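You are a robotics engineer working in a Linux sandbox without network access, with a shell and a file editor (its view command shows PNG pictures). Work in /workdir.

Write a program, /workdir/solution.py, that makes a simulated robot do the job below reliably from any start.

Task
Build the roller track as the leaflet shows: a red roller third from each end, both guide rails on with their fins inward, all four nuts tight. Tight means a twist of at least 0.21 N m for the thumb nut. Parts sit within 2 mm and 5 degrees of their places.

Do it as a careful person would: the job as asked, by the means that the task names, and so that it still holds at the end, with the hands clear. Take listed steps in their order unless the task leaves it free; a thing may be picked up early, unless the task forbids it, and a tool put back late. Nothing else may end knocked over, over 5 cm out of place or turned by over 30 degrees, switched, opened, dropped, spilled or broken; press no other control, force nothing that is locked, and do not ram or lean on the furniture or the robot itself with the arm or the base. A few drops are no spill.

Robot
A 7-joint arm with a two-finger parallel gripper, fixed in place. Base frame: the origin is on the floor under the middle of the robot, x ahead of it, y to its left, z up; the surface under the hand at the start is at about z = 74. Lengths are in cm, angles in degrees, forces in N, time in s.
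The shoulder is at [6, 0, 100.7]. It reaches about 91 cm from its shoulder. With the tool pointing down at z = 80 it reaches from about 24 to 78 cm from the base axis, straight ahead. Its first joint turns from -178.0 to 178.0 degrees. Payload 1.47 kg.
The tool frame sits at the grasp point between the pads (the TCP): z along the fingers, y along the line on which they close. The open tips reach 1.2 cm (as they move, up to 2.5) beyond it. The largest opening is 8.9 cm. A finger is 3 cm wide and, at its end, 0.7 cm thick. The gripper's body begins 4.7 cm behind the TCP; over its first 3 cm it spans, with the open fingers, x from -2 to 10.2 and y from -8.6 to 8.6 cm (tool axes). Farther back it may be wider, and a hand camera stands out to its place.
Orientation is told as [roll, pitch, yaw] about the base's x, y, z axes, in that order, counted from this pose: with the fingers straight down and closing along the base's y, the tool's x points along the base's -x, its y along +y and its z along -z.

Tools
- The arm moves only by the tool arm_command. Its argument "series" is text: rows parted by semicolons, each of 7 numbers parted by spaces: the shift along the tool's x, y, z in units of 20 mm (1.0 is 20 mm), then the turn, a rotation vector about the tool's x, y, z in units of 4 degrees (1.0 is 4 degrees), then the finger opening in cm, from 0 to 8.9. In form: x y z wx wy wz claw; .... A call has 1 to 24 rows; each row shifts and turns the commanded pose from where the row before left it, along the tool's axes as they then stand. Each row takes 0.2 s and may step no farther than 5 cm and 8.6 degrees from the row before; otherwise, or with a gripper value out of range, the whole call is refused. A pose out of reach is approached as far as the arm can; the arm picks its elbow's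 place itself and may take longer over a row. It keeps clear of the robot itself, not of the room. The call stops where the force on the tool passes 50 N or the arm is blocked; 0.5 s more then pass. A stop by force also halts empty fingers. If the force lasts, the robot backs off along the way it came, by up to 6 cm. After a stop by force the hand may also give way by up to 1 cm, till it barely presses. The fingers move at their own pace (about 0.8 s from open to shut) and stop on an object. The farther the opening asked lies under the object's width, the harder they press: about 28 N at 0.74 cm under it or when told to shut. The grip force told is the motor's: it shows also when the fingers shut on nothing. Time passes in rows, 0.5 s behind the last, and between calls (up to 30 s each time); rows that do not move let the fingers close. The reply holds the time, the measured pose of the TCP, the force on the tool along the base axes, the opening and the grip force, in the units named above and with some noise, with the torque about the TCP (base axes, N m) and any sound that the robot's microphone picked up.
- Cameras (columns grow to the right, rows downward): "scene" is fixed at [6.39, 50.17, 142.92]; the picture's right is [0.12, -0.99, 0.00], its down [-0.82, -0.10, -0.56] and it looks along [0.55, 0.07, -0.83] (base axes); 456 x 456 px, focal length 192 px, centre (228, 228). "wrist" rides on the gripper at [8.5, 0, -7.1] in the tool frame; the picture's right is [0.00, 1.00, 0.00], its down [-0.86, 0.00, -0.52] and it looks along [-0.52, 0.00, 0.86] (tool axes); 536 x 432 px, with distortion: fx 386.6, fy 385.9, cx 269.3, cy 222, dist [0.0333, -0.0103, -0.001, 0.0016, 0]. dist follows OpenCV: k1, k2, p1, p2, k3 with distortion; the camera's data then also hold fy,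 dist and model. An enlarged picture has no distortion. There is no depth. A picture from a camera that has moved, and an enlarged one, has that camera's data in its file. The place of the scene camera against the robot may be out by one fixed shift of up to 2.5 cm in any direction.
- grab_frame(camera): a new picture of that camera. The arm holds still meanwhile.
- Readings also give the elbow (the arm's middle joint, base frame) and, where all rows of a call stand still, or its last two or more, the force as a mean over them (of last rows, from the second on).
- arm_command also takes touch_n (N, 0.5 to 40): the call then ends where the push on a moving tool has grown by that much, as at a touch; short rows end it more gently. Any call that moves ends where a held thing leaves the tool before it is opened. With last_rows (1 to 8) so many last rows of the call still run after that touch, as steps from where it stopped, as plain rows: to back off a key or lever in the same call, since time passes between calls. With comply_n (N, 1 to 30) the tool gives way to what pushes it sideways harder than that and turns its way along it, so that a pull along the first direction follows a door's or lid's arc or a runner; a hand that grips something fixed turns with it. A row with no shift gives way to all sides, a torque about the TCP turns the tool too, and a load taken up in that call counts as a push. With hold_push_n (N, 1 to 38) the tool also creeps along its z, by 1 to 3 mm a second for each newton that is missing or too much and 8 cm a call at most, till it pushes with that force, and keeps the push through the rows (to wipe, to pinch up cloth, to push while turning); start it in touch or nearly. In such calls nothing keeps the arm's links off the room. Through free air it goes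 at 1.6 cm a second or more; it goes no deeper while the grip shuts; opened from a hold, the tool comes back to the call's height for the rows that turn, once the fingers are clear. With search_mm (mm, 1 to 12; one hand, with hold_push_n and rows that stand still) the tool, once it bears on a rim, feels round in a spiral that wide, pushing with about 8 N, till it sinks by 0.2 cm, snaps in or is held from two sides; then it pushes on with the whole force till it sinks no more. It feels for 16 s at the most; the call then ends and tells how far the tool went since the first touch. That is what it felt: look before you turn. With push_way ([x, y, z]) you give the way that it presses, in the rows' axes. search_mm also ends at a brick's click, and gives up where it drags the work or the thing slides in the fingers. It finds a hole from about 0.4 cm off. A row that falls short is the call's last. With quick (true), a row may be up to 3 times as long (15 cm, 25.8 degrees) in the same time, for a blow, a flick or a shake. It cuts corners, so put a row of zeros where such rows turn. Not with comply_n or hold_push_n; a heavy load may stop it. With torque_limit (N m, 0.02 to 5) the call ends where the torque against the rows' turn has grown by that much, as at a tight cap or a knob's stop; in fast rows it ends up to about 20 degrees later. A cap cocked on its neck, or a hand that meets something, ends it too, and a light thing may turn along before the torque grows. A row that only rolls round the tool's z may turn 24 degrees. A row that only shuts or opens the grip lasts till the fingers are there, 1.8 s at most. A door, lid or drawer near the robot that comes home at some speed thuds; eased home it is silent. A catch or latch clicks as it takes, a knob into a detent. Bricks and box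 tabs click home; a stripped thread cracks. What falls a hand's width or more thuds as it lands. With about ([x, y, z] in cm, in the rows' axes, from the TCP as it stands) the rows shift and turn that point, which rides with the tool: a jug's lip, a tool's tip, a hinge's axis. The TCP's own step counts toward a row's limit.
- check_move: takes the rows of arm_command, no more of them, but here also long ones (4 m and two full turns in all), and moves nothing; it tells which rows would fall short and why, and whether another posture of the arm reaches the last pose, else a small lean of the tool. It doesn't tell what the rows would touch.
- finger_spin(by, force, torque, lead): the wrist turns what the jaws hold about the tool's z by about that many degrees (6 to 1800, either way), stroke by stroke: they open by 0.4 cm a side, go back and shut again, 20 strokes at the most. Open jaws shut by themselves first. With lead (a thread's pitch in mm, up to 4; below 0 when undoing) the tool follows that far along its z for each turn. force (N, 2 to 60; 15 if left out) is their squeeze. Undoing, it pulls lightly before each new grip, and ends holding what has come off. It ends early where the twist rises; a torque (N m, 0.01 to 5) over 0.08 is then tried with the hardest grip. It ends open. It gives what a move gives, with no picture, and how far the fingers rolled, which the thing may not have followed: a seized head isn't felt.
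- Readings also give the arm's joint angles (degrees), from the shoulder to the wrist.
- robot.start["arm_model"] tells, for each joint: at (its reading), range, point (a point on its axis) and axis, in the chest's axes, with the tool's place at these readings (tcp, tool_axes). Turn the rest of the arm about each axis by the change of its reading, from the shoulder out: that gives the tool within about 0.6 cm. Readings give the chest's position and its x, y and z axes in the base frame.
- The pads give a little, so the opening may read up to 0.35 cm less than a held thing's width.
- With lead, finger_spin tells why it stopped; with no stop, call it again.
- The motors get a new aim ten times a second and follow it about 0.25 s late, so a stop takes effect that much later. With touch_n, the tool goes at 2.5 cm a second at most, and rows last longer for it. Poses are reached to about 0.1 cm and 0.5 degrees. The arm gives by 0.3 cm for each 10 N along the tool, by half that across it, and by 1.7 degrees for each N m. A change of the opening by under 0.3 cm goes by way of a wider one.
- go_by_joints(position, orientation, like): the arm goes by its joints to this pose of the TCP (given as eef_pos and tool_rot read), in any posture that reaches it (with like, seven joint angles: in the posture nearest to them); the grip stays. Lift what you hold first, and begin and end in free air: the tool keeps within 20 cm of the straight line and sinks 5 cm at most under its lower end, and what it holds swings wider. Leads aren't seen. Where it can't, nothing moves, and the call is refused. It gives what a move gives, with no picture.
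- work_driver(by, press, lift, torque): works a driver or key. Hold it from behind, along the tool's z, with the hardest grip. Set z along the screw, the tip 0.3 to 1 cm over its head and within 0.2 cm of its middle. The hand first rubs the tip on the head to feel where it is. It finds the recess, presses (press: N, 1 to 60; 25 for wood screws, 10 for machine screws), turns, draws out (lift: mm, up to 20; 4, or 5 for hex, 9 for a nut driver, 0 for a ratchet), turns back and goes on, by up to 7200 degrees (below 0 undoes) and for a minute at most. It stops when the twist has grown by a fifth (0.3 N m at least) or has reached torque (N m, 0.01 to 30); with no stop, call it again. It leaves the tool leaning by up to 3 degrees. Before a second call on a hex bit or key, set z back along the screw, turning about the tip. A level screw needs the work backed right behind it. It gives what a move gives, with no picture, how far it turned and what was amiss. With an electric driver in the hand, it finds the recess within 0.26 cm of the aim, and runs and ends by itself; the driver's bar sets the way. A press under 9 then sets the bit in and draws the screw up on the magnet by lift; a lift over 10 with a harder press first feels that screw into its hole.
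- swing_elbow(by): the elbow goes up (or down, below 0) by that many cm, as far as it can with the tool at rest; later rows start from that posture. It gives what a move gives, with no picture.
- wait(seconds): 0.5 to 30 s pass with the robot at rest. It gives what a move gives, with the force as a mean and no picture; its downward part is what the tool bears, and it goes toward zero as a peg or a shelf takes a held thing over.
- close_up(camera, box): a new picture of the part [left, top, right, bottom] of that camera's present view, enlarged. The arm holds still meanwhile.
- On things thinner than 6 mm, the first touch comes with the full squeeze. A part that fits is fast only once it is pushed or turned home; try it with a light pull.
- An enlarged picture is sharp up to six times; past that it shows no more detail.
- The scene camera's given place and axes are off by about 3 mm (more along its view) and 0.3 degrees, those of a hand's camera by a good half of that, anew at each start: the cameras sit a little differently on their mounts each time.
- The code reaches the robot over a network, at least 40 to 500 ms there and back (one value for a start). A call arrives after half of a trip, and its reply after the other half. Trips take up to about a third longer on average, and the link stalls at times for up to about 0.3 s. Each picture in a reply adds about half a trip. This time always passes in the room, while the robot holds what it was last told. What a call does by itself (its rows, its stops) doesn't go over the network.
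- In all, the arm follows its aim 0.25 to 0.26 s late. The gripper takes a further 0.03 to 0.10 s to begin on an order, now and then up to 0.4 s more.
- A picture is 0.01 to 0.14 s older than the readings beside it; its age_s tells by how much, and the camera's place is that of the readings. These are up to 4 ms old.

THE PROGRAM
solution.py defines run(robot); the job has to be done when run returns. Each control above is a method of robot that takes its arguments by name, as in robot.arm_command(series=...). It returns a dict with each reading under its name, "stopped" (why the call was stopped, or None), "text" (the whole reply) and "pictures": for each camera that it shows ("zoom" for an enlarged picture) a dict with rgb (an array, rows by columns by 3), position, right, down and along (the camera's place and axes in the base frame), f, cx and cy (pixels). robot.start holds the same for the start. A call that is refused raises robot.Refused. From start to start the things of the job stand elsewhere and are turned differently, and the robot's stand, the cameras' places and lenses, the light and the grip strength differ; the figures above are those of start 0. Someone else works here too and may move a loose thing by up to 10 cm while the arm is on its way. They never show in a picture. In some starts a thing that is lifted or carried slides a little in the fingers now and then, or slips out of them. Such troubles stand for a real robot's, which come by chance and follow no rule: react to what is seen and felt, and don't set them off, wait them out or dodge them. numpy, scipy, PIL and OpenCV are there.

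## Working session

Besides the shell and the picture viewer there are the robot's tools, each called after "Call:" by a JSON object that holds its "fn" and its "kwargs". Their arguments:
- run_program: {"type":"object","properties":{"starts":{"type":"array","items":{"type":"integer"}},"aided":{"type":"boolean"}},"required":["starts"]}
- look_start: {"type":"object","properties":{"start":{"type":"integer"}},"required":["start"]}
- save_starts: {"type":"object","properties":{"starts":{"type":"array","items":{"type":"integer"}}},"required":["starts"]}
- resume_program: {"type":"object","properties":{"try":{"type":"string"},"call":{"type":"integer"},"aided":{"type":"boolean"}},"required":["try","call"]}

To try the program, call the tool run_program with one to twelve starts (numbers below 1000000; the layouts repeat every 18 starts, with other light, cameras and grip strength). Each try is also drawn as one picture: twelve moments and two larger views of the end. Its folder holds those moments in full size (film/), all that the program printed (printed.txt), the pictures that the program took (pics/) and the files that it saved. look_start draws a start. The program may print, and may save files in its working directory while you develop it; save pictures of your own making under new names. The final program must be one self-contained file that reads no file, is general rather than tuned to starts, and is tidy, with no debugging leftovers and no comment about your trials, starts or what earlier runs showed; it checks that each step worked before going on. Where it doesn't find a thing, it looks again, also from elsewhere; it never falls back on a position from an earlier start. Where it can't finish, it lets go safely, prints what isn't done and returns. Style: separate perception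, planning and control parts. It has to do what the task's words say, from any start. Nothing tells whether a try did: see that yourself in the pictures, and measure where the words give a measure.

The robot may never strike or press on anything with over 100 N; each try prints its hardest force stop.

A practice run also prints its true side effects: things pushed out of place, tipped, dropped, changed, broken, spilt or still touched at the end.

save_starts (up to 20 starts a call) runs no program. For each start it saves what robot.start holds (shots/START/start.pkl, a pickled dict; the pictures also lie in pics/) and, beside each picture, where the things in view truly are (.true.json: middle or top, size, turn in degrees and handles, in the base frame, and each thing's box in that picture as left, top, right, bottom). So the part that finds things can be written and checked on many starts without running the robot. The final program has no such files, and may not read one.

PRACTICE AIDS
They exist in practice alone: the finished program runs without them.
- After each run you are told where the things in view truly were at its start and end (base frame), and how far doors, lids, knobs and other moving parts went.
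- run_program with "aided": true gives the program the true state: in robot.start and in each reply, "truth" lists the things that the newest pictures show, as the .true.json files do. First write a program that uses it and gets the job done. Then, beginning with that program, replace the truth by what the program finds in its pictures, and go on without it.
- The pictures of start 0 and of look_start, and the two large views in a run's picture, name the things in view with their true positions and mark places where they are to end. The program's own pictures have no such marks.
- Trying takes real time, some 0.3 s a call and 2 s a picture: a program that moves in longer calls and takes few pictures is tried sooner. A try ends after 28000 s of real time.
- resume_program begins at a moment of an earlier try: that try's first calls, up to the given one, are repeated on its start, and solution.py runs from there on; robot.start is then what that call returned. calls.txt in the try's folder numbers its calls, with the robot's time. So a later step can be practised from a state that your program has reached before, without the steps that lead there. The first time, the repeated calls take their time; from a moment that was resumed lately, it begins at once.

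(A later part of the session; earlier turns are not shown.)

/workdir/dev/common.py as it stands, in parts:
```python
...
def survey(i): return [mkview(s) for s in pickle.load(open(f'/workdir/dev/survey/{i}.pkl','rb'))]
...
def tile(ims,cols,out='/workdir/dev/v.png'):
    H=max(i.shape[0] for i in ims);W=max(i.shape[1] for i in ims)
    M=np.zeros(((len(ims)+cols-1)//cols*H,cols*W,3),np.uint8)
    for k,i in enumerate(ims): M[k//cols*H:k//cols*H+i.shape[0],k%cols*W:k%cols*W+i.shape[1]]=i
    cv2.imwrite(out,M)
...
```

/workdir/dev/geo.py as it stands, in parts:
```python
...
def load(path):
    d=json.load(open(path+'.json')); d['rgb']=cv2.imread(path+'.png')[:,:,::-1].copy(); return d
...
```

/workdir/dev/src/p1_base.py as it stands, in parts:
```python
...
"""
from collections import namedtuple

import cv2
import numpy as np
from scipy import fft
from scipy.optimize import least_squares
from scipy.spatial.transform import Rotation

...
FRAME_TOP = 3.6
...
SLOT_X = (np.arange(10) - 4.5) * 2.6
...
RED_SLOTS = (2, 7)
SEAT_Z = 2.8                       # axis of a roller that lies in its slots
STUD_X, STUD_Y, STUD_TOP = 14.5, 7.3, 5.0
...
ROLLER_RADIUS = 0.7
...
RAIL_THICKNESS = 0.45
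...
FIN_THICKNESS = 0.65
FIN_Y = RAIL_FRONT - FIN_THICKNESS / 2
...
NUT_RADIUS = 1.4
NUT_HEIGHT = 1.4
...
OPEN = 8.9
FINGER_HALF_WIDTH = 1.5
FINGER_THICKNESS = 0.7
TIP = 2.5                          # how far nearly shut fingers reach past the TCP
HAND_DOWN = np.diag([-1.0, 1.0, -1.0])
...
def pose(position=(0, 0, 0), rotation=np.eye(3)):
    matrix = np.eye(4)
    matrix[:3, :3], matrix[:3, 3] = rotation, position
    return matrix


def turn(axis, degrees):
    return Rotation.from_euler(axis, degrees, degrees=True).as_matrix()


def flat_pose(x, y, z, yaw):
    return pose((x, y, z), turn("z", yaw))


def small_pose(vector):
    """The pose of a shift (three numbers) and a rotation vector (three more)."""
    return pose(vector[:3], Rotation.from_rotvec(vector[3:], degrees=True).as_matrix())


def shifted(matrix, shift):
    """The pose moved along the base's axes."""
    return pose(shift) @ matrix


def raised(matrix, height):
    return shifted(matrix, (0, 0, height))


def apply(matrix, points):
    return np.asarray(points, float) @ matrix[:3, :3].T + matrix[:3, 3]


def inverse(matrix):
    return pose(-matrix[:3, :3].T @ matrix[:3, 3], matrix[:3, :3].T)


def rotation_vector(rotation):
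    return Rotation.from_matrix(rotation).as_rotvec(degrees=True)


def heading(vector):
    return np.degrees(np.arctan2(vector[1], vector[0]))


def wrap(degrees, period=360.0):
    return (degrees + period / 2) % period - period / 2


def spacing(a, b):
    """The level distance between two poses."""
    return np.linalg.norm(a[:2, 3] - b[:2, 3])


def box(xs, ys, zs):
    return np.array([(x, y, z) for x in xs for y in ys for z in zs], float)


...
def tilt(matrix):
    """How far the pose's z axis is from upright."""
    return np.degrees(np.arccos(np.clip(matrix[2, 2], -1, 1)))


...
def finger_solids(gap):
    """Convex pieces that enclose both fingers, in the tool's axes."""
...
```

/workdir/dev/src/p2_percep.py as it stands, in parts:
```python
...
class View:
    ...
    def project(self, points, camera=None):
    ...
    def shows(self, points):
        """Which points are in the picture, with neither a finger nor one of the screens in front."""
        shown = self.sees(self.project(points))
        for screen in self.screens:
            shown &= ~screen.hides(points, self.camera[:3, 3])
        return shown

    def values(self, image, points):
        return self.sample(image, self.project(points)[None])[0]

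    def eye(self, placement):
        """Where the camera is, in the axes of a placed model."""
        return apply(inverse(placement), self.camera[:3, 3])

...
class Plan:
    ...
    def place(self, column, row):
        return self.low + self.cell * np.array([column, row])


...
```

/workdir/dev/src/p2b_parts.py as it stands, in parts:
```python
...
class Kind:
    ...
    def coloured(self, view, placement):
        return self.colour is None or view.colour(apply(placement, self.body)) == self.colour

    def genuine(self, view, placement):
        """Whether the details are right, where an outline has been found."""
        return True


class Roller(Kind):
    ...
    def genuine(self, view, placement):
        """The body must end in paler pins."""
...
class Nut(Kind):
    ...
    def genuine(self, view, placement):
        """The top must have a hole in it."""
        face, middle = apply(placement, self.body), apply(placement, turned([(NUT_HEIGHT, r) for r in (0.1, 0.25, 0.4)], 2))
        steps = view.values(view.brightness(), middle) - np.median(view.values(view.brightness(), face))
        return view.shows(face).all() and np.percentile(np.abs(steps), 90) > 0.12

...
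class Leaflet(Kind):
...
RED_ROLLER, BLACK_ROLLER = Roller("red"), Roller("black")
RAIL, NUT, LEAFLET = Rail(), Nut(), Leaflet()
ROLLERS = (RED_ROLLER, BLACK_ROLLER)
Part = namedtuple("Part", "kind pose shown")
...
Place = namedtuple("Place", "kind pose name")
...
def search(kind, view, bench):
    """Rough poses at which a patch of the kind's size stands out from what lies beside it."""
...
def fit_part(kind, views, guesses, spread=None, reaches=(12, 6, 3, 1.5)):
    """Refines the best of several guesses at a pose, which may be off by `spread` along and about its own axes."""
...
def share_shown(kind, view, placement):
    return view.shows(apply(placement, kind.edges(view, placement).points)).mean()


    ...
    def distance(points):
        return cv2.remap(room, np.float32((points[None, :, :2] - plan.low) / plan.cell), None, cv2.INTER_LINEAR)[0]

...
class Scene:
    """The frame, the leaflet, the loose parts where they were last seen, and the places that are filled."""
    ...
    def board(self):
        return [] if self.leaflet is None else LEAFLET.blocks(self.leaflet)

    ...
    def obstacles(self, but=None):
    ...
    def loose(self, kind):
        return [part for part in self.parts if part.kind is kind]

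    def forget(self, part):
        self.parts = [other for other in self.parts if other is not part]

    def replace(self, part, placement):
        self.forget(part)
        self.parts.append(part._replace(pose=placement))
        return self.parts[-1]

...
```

```bash
cd /workdir/dev; python3 -c "
from common import *
f,l,_=pickle.load(open('survey/scene5.pkl','rb'))
ims=[]
for v in survey(5):
    g=flat_pose(62.4,32.1,74,0)
    if share_shown(NUT,v,g)<.5: continue
    p,fit=fit_part(NUT,[v],[g],(1,1,0,0,0,0)); print(fit.support,NUT.coloured(v,p),NUT.genuine(v,p),v.light,np.percentile(v.values(v.rgb[...,1].copy(),apply(p,NUT.body)),75),[c[:2,3].round(1) for c in search(NUT,v,74) if spacing(c,g)<4])
    u,w=v.project(g[:3,3]).astype(int); ims.append(cv2.resize(np.uint8(v.rgb[w-40:w+40,u-40:u+40,::-1]),None,fx=4,fy=4))
tile(ims,3)"
```

```text
1.0 True True 141.0 44.25586 [array([62.3, 32.2])]
1.0 True False 149.0 37.433594 [array([62.3, 32.2])]Traceback (most recent call last):
  File "<string>", line 9, in <module>
    u,w=v.project(g[:3,3]).astype(int); ims.append(cv2.resize(np.uint8(v.rgb[w-40:w+40,u-40:u+40,::-1]),None,fx=4,fy=4))
                                                   ~~~~~~~~~~^^^^^^^^^^^^^^^^^^^^^^^^^^^^^^^^^^^^^^^^^^^^^^^^^^^^^^^^^^
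cv2.error: OpenCV(4.12.0) /io/opencv/modules/imgproc/src/resize.cpp:4208: error: (-215:Assertion failed) !ssize.empty() in function 'resize'
```

```bash
cd /workdir/dev; python3 - <<'EOF'
s=open('src/p2b_parts.py').read()
s=s.replace('''        """The top must have a hole in it."""
''','''        """The top must be in view and, if it is near enough to tell, have a hole in it."""
''')
s=s.replace("return view.shows(face).all() and np.percentile(np.abs(steps), 90) > 0.12",
"return view.shows(face).all() and (np.linalg.norm(view.eye(placement)) > 32 or np.abs(steps).max() > 0.12)")
open('src/p2b_parts.py','w').write(s)
EOF
cat > src/p3_plan.py <<'EOF'


# =============================================================================
# Planning
# =============================================================================

SHOULDER = np.array([6.0, 0.0, 100.7])
WRIST_BACK, WRIST_ASIDE = 24.7, 7.6        # from the TCP to the wrist's middle joint
UPPER_ARM, FOREARM, FOREARM_KINK = 29.8, 35.1, 12.75
SAFE_HEIGHT = 10.5                 # of the TCP above the bench: fingers and what they hold clear the frame
MOST_TWIST = 135                   # of the hand against the arm

ROLLER_DEPTH = 0.6                 # fingertips below a held roller's axis
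FLOOR_GAP = 0.25                   # fingertips above what lies under them
FIN_GRIP_X = 8.0                   # near enough to the rail's end for the camera to see the hole

Grasp = namedtuple("Grasp", "tool opening cost")
Drag = namedtuple("Drag", "tool shift")


def places(frame):
    """The places to fill, stage by stage, in the leaflet's order."""
    def slots(kind, indices):
        return [Place(kind, frame @ flat_pose(SLOT_X[i], 0, SEAT_Z, 90), f"{kind.name} in slot {i + 1}") for i in indices]

    sides = {"near": -1, "far": 1}
    black = sorted(set(range(len(SLOT_X))) - set(RED_SLOTS), key=lambda i: abs(SLOT_X[i]))
    return [slots(RED_ROLLER, RED_SLOTS), slots(BLACK_ROLLER, black),
            [Place(RAIL, frame @ flat_pose(0, side * STUD_Y, FRAME_TOP, 90 + 90 * side), f"{name} guide rail")
             for name, side in sides.items()],
            [Place(NUT, frame @ flat_pose(end * STUD_X, side * STUD_Y, FRAME_TOP + RAIL_THICKNESS, 0), f"{name} {hand} nut")
             for name, side in sides.items() for hand, end in (("left", -1), ("right", 1))]]


# ---- What the arm can do -----------------------------------------------------

def hand_rotation(camera_heading, lean=0.0):
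    """The hand with its camera on the side of that heading, and its fingers leaning out towards it."""
    return turn("z", camera_heading + 180) @ turn("y", lean) @ HAND_DOWN


def bearing(point):
    return heading(point[:2] - SHOULDER[:2])


def twist(tool):
    """How far the camera's side of the hand is turned from pointing away from the robot."""
    return wrap(heading(tool[:3, 0]) - bearing(tool[:3, 3]))


def strain(tool):
    """A cost for the arm's posture at this pose: infinite out of reach, and high with the wrist straight."""
    along = tool[:3, 2]
    wrist = tool[:3, 3] - WRIST_BACK * along - SHOULDER
    aside = wrist - along * (wrist @ along)
    wrist = wrist - WRIST_ASIDE * aside / np.linalg.norm(aside)
    stretch = np.linalg.norm(wrist)
    if not 14 < stretch < 63.3 or abs(twist(tool)) > MOST_TWIST:
        return np.inf
    droop = np.degrees(np.arccos((FOREARM ** 2 + stretch ** 2 - UPPER_ARM ** 2) / (2 * FOREARM * stretch))
                       - np.arcsin(wrist[2] / stretch)) + FOREARM_KINK
    forearm = turn("z", heading(wrist)) @ turn("y", droop)[:, 0]
    bend = np.degrees(np.arccos(np.clip(forearm @ along, -1, 1)))
    return max(0, 20 - bend) / 20 + (twist(tool) / 180) ** 2


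def upright_posture(azimuth):
    return [azimuth, -20, 0, 120, 0, 50, 0]


def filled_box(solid, step):
    low, high = solid.min(axis=0), solid.max(axis=0)
    return box(*(np.linspace(a, b, int(np.ceil((b - a) / step)) + 1) for a, b in zip(low, high)))


@lru_cache(maxsize=None)
def hand_points(gap):
    """Points that fill the fingers, and points that fill the rest of the hand with its camera."""
    half = max(5.5, 4.15 + gap / 2)
    body = [box((-2, 2), (-half, half), (-4.7, -8)), box((-2, 10.2), (-5, 5), (-4.7, -12)),
            box((-4.5, 4.5), (-6, 6), (-8, -26))]
    return (np.vstack([filled_box(solid, 0.5) for solid in finger_solids(gap)]),
            np.vstack([filled_box(solid, 2.0) for solid in body]))


def room(points, blocks):
    """The least distance between the points and the blocks."""
    middle = points.mean(axis=0)
    radius = np.linalg.norm(points - middle, axis=1).max()
    return min([block.distance(points).min() for block in blocks if block.distance(middle) < radius + 3], default=3.0)


def hand_room(tool, gap, blocks):
    fingers, body = (apply(tool, points) for points in hand_points(gap))
    return min(room(fingers, blocks), room(body, blocks) - 0.8)


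def route(start, goal, gap, scene):
    """Poses that lead to the goal above the work, clear of the leaflet, and without winding up the wrist."""
    safe = scene.bench + SAFE_HEIGHT
    first, last = (raised(end, max(0, safe - end[2, 3])) for end in (start, goal))
    turning = twist(goal) - twist(start) + bearing(goal[:3, 3]) - bearing(start[:3, 3])
    shares = np.linspace(0, 1, 9)[1:-1]
    clearances = [hand_room(between(first, last, share), gap, scene.board()) for share in shares]
    ends = min(hand_room(end, gap, scene.board()) for end in (first, last))
    if abs(turning) < 150 and min(clearances) > min(ends - 0.2, 1.5):
        return [first, last, goal]
    above = np.r_[scene.frame[:2, 3], max(first[2, 3], last[2, 3])]
    return [first, pose(above, hand_rotation(bearing(above) + (twist(start) + twist(goal)) / 2)), last, goal]


# ---- Where to look from ------------------------------------------------------

def camera_aimed_at(point, distance, rotation, mount):
    """The tool pose that puts the point in the middle of the picture."""
    return pose(point - rotation @ apply(mount, (0, 0, distance)), rotation)


def survey_pose(azimuth, radius=47, lean=38):
    return pose(SHOULDER + turn("z", azimuth) @ (radius, 0, 12), hand_rotation(azimuth, lean))


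def viewpoint(point, distance, mount, scene, lean=22, swing=0):
    """A pose that shows the point from about that distance, lean and side, as the arm and the leaflet allow."""
    def cost(option):
        tool, other_lean = option
        return strain(tool) + abs(other_lean - lean) / 60 + max(0, 2 - hand_room(tool, OPEN, scene.board()))

    options = [(camera_aimed_at(point, distance, hand_rotation(bearing(point) + swing, other), mount), other)
               for other in range(-8, 65, 6)]
    return min(options, key=cost)[0]


# ---- How to take hold --------------------------------------------------------

def above_floor(tool, gap, floor):
    """The pose, raised if need be till its fingers end at the height `floor`."""
    return raised(tool, max(0, floor - apply(tool, finger_corners(gap))[:, 2].min()))


def finger_corners(gap):
    return np.vstack(finger_solids(gap))


def at_tip(point, rotation, x=0.0):
    """The tool pose that brings the end of the shut fingers, `x` off their middle, to the point."""
    return pose(point - rotation @ (x, 0, TIP), rotation)


def along_part(part, end):
    """The hand upright over the part, with its camera towards that end."""
    return part.pose[:3, :3] @ hand_rotation(90 - 90 * end)


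def roller_grasps(part, scene):
    for end, shift, lean, opening in product((1, -1), (0, 1.5, -1.5, 3), (0, 15, 30), (2.4, 1.9)):
        rotation = along_part(part, end) @ turn("y", lean)
        tool = at_tip(apply(part.pose, (end * shift, 0, -ROLLER_DEPTH)), rotation)
        yield Grasp(above_floor(tool, opening, scene.bench + 0.15), opening, abs(shift) / 2 + lean / 10 + 2.4 - opening)


def rail_grasps(part, scene):
    for end, lean, play in product((1, -1), (0, 6, -6, 12, -12, 18, -18), (0.6, 0.3)):
        opening = FIN_THICKNESS + 2 * play + round(1.6 * abs(np.sin(np.radians(lean))), 1)
        spot = apply(part.pose, (end * FIN_GRIP_X, FIN_Y, RAIL_THICKNESS + FLOOR_GAP))
        tool = at_tip(spot, along_part(part, end) @ turn("x", lean))
        yield Grasp(above_floor(tool, opening, spot[2]), opening, abs(lean) / 6 + 0.6 - play)


def nut_grasps(part, scene):
    outward = bearing(part.pose[:3, 3])
    rotations = [(swing, 0) for swing in range(-120, 121, 10)] + list(product(range(-45, 46, 15), range(10, 61, 5)))
    for (swing, lean), play in product(rotations, (0.55, 0.3)):
        spot, opening = apply(part.pose, (0, 0, FLOOR_GAP)), 2 * (NUT_RADIUS + play)
        tool = at_tip(spot, part.pose[:3, :3] @ hand_rotation(outward + swing, lean), -0.8 * min(1, lean / 20))
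        yield Grasp(above_floor(tool, opening, spot[2] - lean / 400), opening, (3 + lean / 8 if lean else 0) + 0.55 - play)


GRASPS = {RED_ROLLER: roller_grasps, BLACK_ROLLER: roller_grasps, RAIL: rail_grasps, NUT: nut_grasps}


def hover(tool, scene):
    return raised(tool, max(6.0, scene.bench + SAFE_HEIGHT - tool[2, 3]))


def choose_grasp(part, scene, blocks, bare=None, failed=(), least=0.1):
    """The easiest grasp with room for the hand, unlike the failed ones; `bare` tells the room on the bench."""
    best = Grasp(None, None, np.inf)
    for grasp in sorted(GRASPS[part.kind](part, scene), key=lambda grasp: grasp.cost):
        cost = grasp.cost + strain(grasp.tool) + strain(hover(grasp.tool, scene))
        cost += sum(2 * (grasp.tool[:3, 1] @ tool[:3, 1]) ** 2 for tool in failed if spacing(tool, grasp.tool) < 2)
        if cost >= best.cost:
            continue
        space = hand_room(grasp.tool, grasp.opening, blocks)
        if space < least:
            continue
        if bare is not None:
            fingers = apply(grasp.tool, hand_points(grasp.opening)[0])
            space = min(space, bare(fingers[fingers[:, 2] < scene.bench + 2]).min())
        cost += 3 * max(0, 0.7 - space)
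        if cost < best.cost:
            best = grasp._replace(cost=cost)
    return best if best.tool is not None else None


def pressing_poses(part):
    """Poses in which the shut fingers rest on the part."""
    if part.kind is RAIL:
        spot = (0, -0.7, RAIL_THICKNESS)
        rotations = [along_part(part, end) @ turn("x", lean) for lean in (0, 10, -10, 20, -20, 30, -30) for end in (1, -1)]
    else:
        spot = (0, 0, NUT_HEIGHT if part.kind is NUT else ROLLER_RADIUS)
        rotations = [hand_rotation(heading(part.pose[:3, 0]) + swing) for swing in range(0, 360, 45)]
    for rotation in rotations:
        corners = box((-FINGER_HALF_WIDTH, FINGER_HALF_WIDTH), (-FINGER_THICKNESS, FINGER_THICKNESS), (TIP,)) @ rotation.T
        lowest = corners[corners[:, 2] < corners[:, 2].min() + 0.1].mean(axis=0)
        yield pose(apply(part.pose, spot) - lowest, rotation)


def choose_drag(part, scene):
    """The shortest slide under a fingertip that takes the part to where it can be grasped."""
    blocks = scene.obstacles(but=part)
    fin = part.kind.blocks(part.pose)[1:]
    outline_points = np.vstack([filled_box(solid, 0.7) for solid in part.kind.solids[:1]])
    squeeze = min(0.3, room(apply(part.pose, outline_points), blocks) - 0.05)
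    tools = [tool for tool in pressing_poses(part) if strain(tool) + strain(hover(tool, scene)) < np.inf
             and hand_room(tool, 0, blocks + fin) > 0.05]
    across = heading(part.pose[:3, 1])
    for length, swing in product((1, 1.5, 2, 3, 4, 6, 8, 11), (0, 180, 45, -45, 135, -135, 90, -90)):
        shift = turn("z", across + swing) @ (length, 0, 0)
        steps = [shift * share for share in np.linspace(0, 1, int(length) + 2)[1:]]
        if any(room(apply(shifted(part.pose, step), outline_points), blocks) < squeeze for step in steps) \
                or choose_grasp(part._replace(pose=shifted(part.pose, shift)), scene, blocks, least=0.6) is None:
            continue
        for tool in tools:
            if all(hand_room(shifted(tool, step), 0, blocks) > 0.05 and strain(shifted(tool, step)) < np.inf for step in steps):
                return Drag(tool, shift)
    return None


def choose_resting_place(part, grasp, scene, bare):
    """Where the hand can put down a nut that it holds leaning, so that it can take it again upright."""
    blocks, options = scene.obstacles(but=part), []
    for radius, swing, spin in product(np.arange(52, 70, 2.5), range(-24, 25, 3), (0, 30, -30)):
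        spot = np.r_[(SHOULDER + turn("z", bearing(part.pose[:3, 3]) + swing) @ (radius, 0, 0))[:2], scene.bench]
        tool = flat_pose(*spot, swing + spin) @ pose(-part.pose[:3, 3]) @ grasp.tool
        space = min(bare(spot[None])[0], room(spot[None] + (0, 0, 0.5), blocks))
        if space > 2.4:
            upright = hover(at_tip(spot, hand_rotation(bearing(spot))), scene)
            options.append((strain(tool) + strain(hover(tool, scene)) + strain(upright) + max(0, 5 - bare(spot[None])[0])
                            + spacing(tool, grasp.tool) / 20, tool))
    for cost, tool in sorted(options, key=lambda option: option[0]):
        if cost < np.inf and hand_room(tool, grasp.opening, blocks) > 1:
            return tool
    return None


def placing_pose(place, held, tool):
    """The tool pose that brings a part, held at `held` in the tool's axes, to the place."""
    if place.kind is NUT:
        rotation = hand_rotation(bearing(place.pose[:3, 3]))
        return pose(place.pose[:3, 3] - rotation @ held[:3, 3], rotation)
    options = [place.pose @ flat_pose(0, 0, 0, yaw) @ inverse(held) for yaw in ((0, 180) if place.kind in ROLLERS else (0,))]
    return min(options, key=lambda option: abs(twist(option)) + 0.01 * abs(twist(option) - twist(tool)))
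EOF
python3 - <<'EOF'
s=open('/workdir/dev/src/p1_base.py').read()
s=s.replace("from collections import namedtuple\n","from collections import namedtuple\nfrom functools import lru_cache\nfrom itertools import product\n")
s=s.replace("from scipy.optimize import least_squares\n","")
s=s.replace('''def heading(vector):''','''def between(a, b, share):
    """The pose that lies that share of the way from a to b."""
    spin = share * rotation_vector(a[:3, :3].T @ b[:3, :3])
    return shifted(a @ small_pose(np.r_[0, 0, 0, spin]), share * (b[:3, 3] - a[:3, 3]))


def heading(vector):''')
open('/workdir/dev/src/p1_base.py','w').write(s)
EOF
cat > t_plan.py <<'EOF'
from common import *
K={k.name:k for k in (RED_ROLLER,BLACK_ROLLER,RAIL,NUT)}
for i in eval(sys.argv[1]):
    f,l,parts=pickle.load(open(f'survey/scene{i}.pkl','rb')); S=Scene(f); S.leaflet=l
    S.parts=[Part(K[n],p,s) for n,p,s in parts if s>.85 or n=='rail' and s>.62]
    out=[]; t0=time.time()
    for kind in (RED_ROLLER,BLACK_ROLLER,RAIL,NUT):
        for p in sorted(S.loose(kind),key=lambda p:spacing(p.pose,f)*(-1 if kind is RAIL else 1)):
            g=choose_grasp(p,S,S.obstacles(but=p))
            if g is None:
                d=choose_drag(p,S); out.append(f'{kind.name}:DRAG {None if d is None else (f[:3,:3].T@d.shift).round(1)} {None if d is None else round(tilt(d.tool@pose(rotation=HAND_DOWN)))}')
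            elif kind not in ROLLERS or g.cost>1.6:
                out.append(f'{kind.name[:4]} r{spacing(p.pose,pose(SHOULDER)):.0f} lean{tilt(g.tool@pose(rotation=HAND_DOWN)):.0f} tw{twist(g.tool):.0f} room{hand_room(g.tool,g.opening,S.obstacles(but=p)):.1f} c{g.cost:.1f};')
            S.forget(p)
    print(i,*out,round(time.time()-t0,1),flush=True)
EOF
(timeout 570 python3 t_plan.py 'range(9)' > o1.txt 2>&1 &  timeout 570 python3 t_plan.py 'range(9,18)' >o2.txt 2>&1; wait; cat o1.txt o2.txt)
```

```text
0 rail r68 lean0 tw81 room3.2 c0.4; rail r63 lean0 tw-87 room0.5 c1.3; nut r67 lean0 tw-0 room1.6 c0.0; nut r66 lean0 tw0 room3.8 c0.0; nut r73 lean10 tw-0 room3.0 c4.2; nut r77 lean15 tw0 room2.3 c4.9; 0.3
1 rail r68 lean0 tw-83 room1.4 c0.4; rail r65 lean0 tw-82 room2.0 c0.4; nut r36 lean0 tw-0 room1.8 c0.0; nut r65 lean0 tw0 room3.5 c0.0; nut r83 lean50 tw-30 room0.5 c9.9; nut r76 lean15 tw-0 room2.2 c4.9; 0.3
2 rail r57 lean0 tw-77 room3.2 c0.4; rail r51 lean0 tw-69 room0.7 c0.3; nut r48 lean0 tw0 room3.0 c0.0; nut r52 lean0 tw0 room1.1 c0.0; nut r55 lean0 tw-0 room1.9 c0.0; nut r71 lean10 tw-0 room2.2 c4.2; 0.3
3 rail r63 lean0 tw-68 room3.0 c0.3; rail:DRAG [0. 1. 0.] 0 nut r70 lean0 tw0 room3.0 c0.0; nut r69 lean0 tw70 room0.7 c0.3; nut r64 lean0 tw-0 room2.2 c0.0; nut r75 lean15 tw0 room2.2 c4.9; 0.3
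4 rail r72 lean6 tw94 room3.0 c1.5; rail r64 lean0 tw-81 room1.8 c0.4; nut r66 lean0 tw-0 room2.1 c0.0; nut r65 lean0 tw-0 room0.9 c0.0; nut r66 lean0 tw-0 room2.2 c0.0; nut r74 lean10 tw0 room2.2 c4.2; 0.3
5 rail r65 lean0 tw68 room3.0 c0.3; rail r60 lean0 tw-95 room0.7 c0.9; nut r58 lean0 tw0 room3.0 c0.0; nut r70 lean10 tw-0 room3.4 c4.2; nut r75 lean15 tw-0 room2.2 c4.9; 0.2
6 rail r64 lean0 tw75 room3.0 c0.4; rail r56 lean0 tw-80 room0.5 c0.9; nut r61 lean0 tw-0 room3.0 c0.0; nut r63 lean0 tw0 room3.0 c0.0; nut r69 lean0 tw0 room3.0 c0.0; nut r49 lean0 tw-0 room2.2 c0.0; 0.3
7 rail r72 lean6 tw87 room4.1 c1.5; rail:DRAG [0.  1.5 0. ] 0 nut r66 lean0 tw-0 room3.0 c0.0; nut r71 lean10 tw0 room3.0 c4.2; nut r79 lean20 tw0 room3.0 c5.5; nut r68 lean0 tw-0 room2.2 c0.0; 0.4
8 rail r70 lean6 tw-82 room2.6 c1.4; rail r64 lean0 tw-78 room2.0 c0.4; nut r64 lean0 tw-0 room2.0 c0.0; nut r65 lean0 tw-0 room3.2 c0.0; nut r78 lean20 tw0 room3.0 c5.5; nut r83 lean35 tw-15 room2.2 c7.4; 0.3
9 rail r66 lean0 tw-92 room3.0 c0.5; rail:DRAG [0.1 1.  0. ] 0 nut r55 lean0 tw-0 room3.1 c0.0; nut r61 lean0 tw-0 room3.0 c0.0; nut r70 lean0 tw0 room1.5 c0.0; nut r69 lean0 tw-0 room2.2 c0.0; 0.4
10 rail r69 lean0 tw85 room3.2 c0.4; rail r62 lean0 tw75 room0.7 c0.4; nut r64 lean0 tw0 room3.7 c0.0; nut r66 lean0 tw-0 room3.0 c0.0; nut r64 lean0 tw0 room2.2 c0.0; nut r74 lean10 tw-0 room2.2 c4.2; 0.3
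11 rail r74 lean12 tw-83 room3.3 c2.4; rail r70 lean0 tw94 room0.8 c0.5; nut r45 lean0 tw-0 room1.9 c0.0; nut r67 lean0 tw-0 room3.0 c0.0; nut r78 lean20 tw0 room3.0 c5.5; nut r80 lean25 tw-0 room2.2 c6.1; 0.3
12 rail r69 lean2 tw-87 room0.4 c1.4; rail r69 lean0 tw-86 room3.0 c0.5; rail r62 lean12 tw-74 room0.1 c4.3; nut r65 lean0 tw-0 room3.0 c0.0; nut r69 lean0 tw-0 room3.0 c0.0; nut r70 lean0 tw-0 room3.0 c0.0; nut r60 lean0 tw-0 room2.2 c0.0; 0.3
13 rail r65 lean0 tw-76 room4.0 c0.4; rail r60 lean0 tw-74 room1.5 c0.3; nut r33 lean0 tw0 room3.0 c0.0; nut r63 lean0 tw-0 room3.0 c0.0; nut r70 lean0 tw-0 room3.0 c0.0; nut r78 lean20 tw0 room3.0 c5.5; 0.3
14 rail r72 lean6 tw-92 room2.5 c1.5; rail r67 lean0 tw86 room0.4 c1.7; nut r75 lean10 tw-0 room3.0 c4.2; nut r71 lean10 tw-0 room3.0 c4.2; nut r68 lean0 tw-0 room2.2 c0.0; nut r83 lean35 tw0 room2.2 c7.4; 0.2
15 blac r49 lean0 tw65 room0.4 c1.6; rail r65 lean0 tw-79 room2.5 c0.4; rail r60 lean18 tw-75 room0.8 c0.7; nut r56 lean0 tw50 room0.7 c0.2; nut r68 lean0 tw0 room3.0 c0.0; nut r65 lean0 tw-0 room2.2 c0.0; nut r74 lean10 tw-0 room2.2 c4.2; 0.3
16 red  r46 lean0 tw18 room0.6 c1.7; rail r69 lean6 tw81 room1.8 c1.4; rail r64 lean0 tw-73 room1.6 c0.3; nut r37 lean0 tw-0 room3.0 c0.0; nut r66 lean0 tw-0 room3.1 c0.0; nut r69 lean0 tw-0 room3.0 c0.0; nut r79 lean25 tw0 room2.2 c6.1; 0.3
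17 rail r72 lean12 tw-84 room3.3 c2.4; rail:DRAG [0. 2. 0.] 0 nut r41 lean0 tw0 room3.0 c0.0; nut r73 lean10 tw-0 room4.7 c4.2; nut r74 lean10 tw-0 room2.5 c4.2; nut r76 lean15 tw0 room2.2 c4.9; 0.5
```

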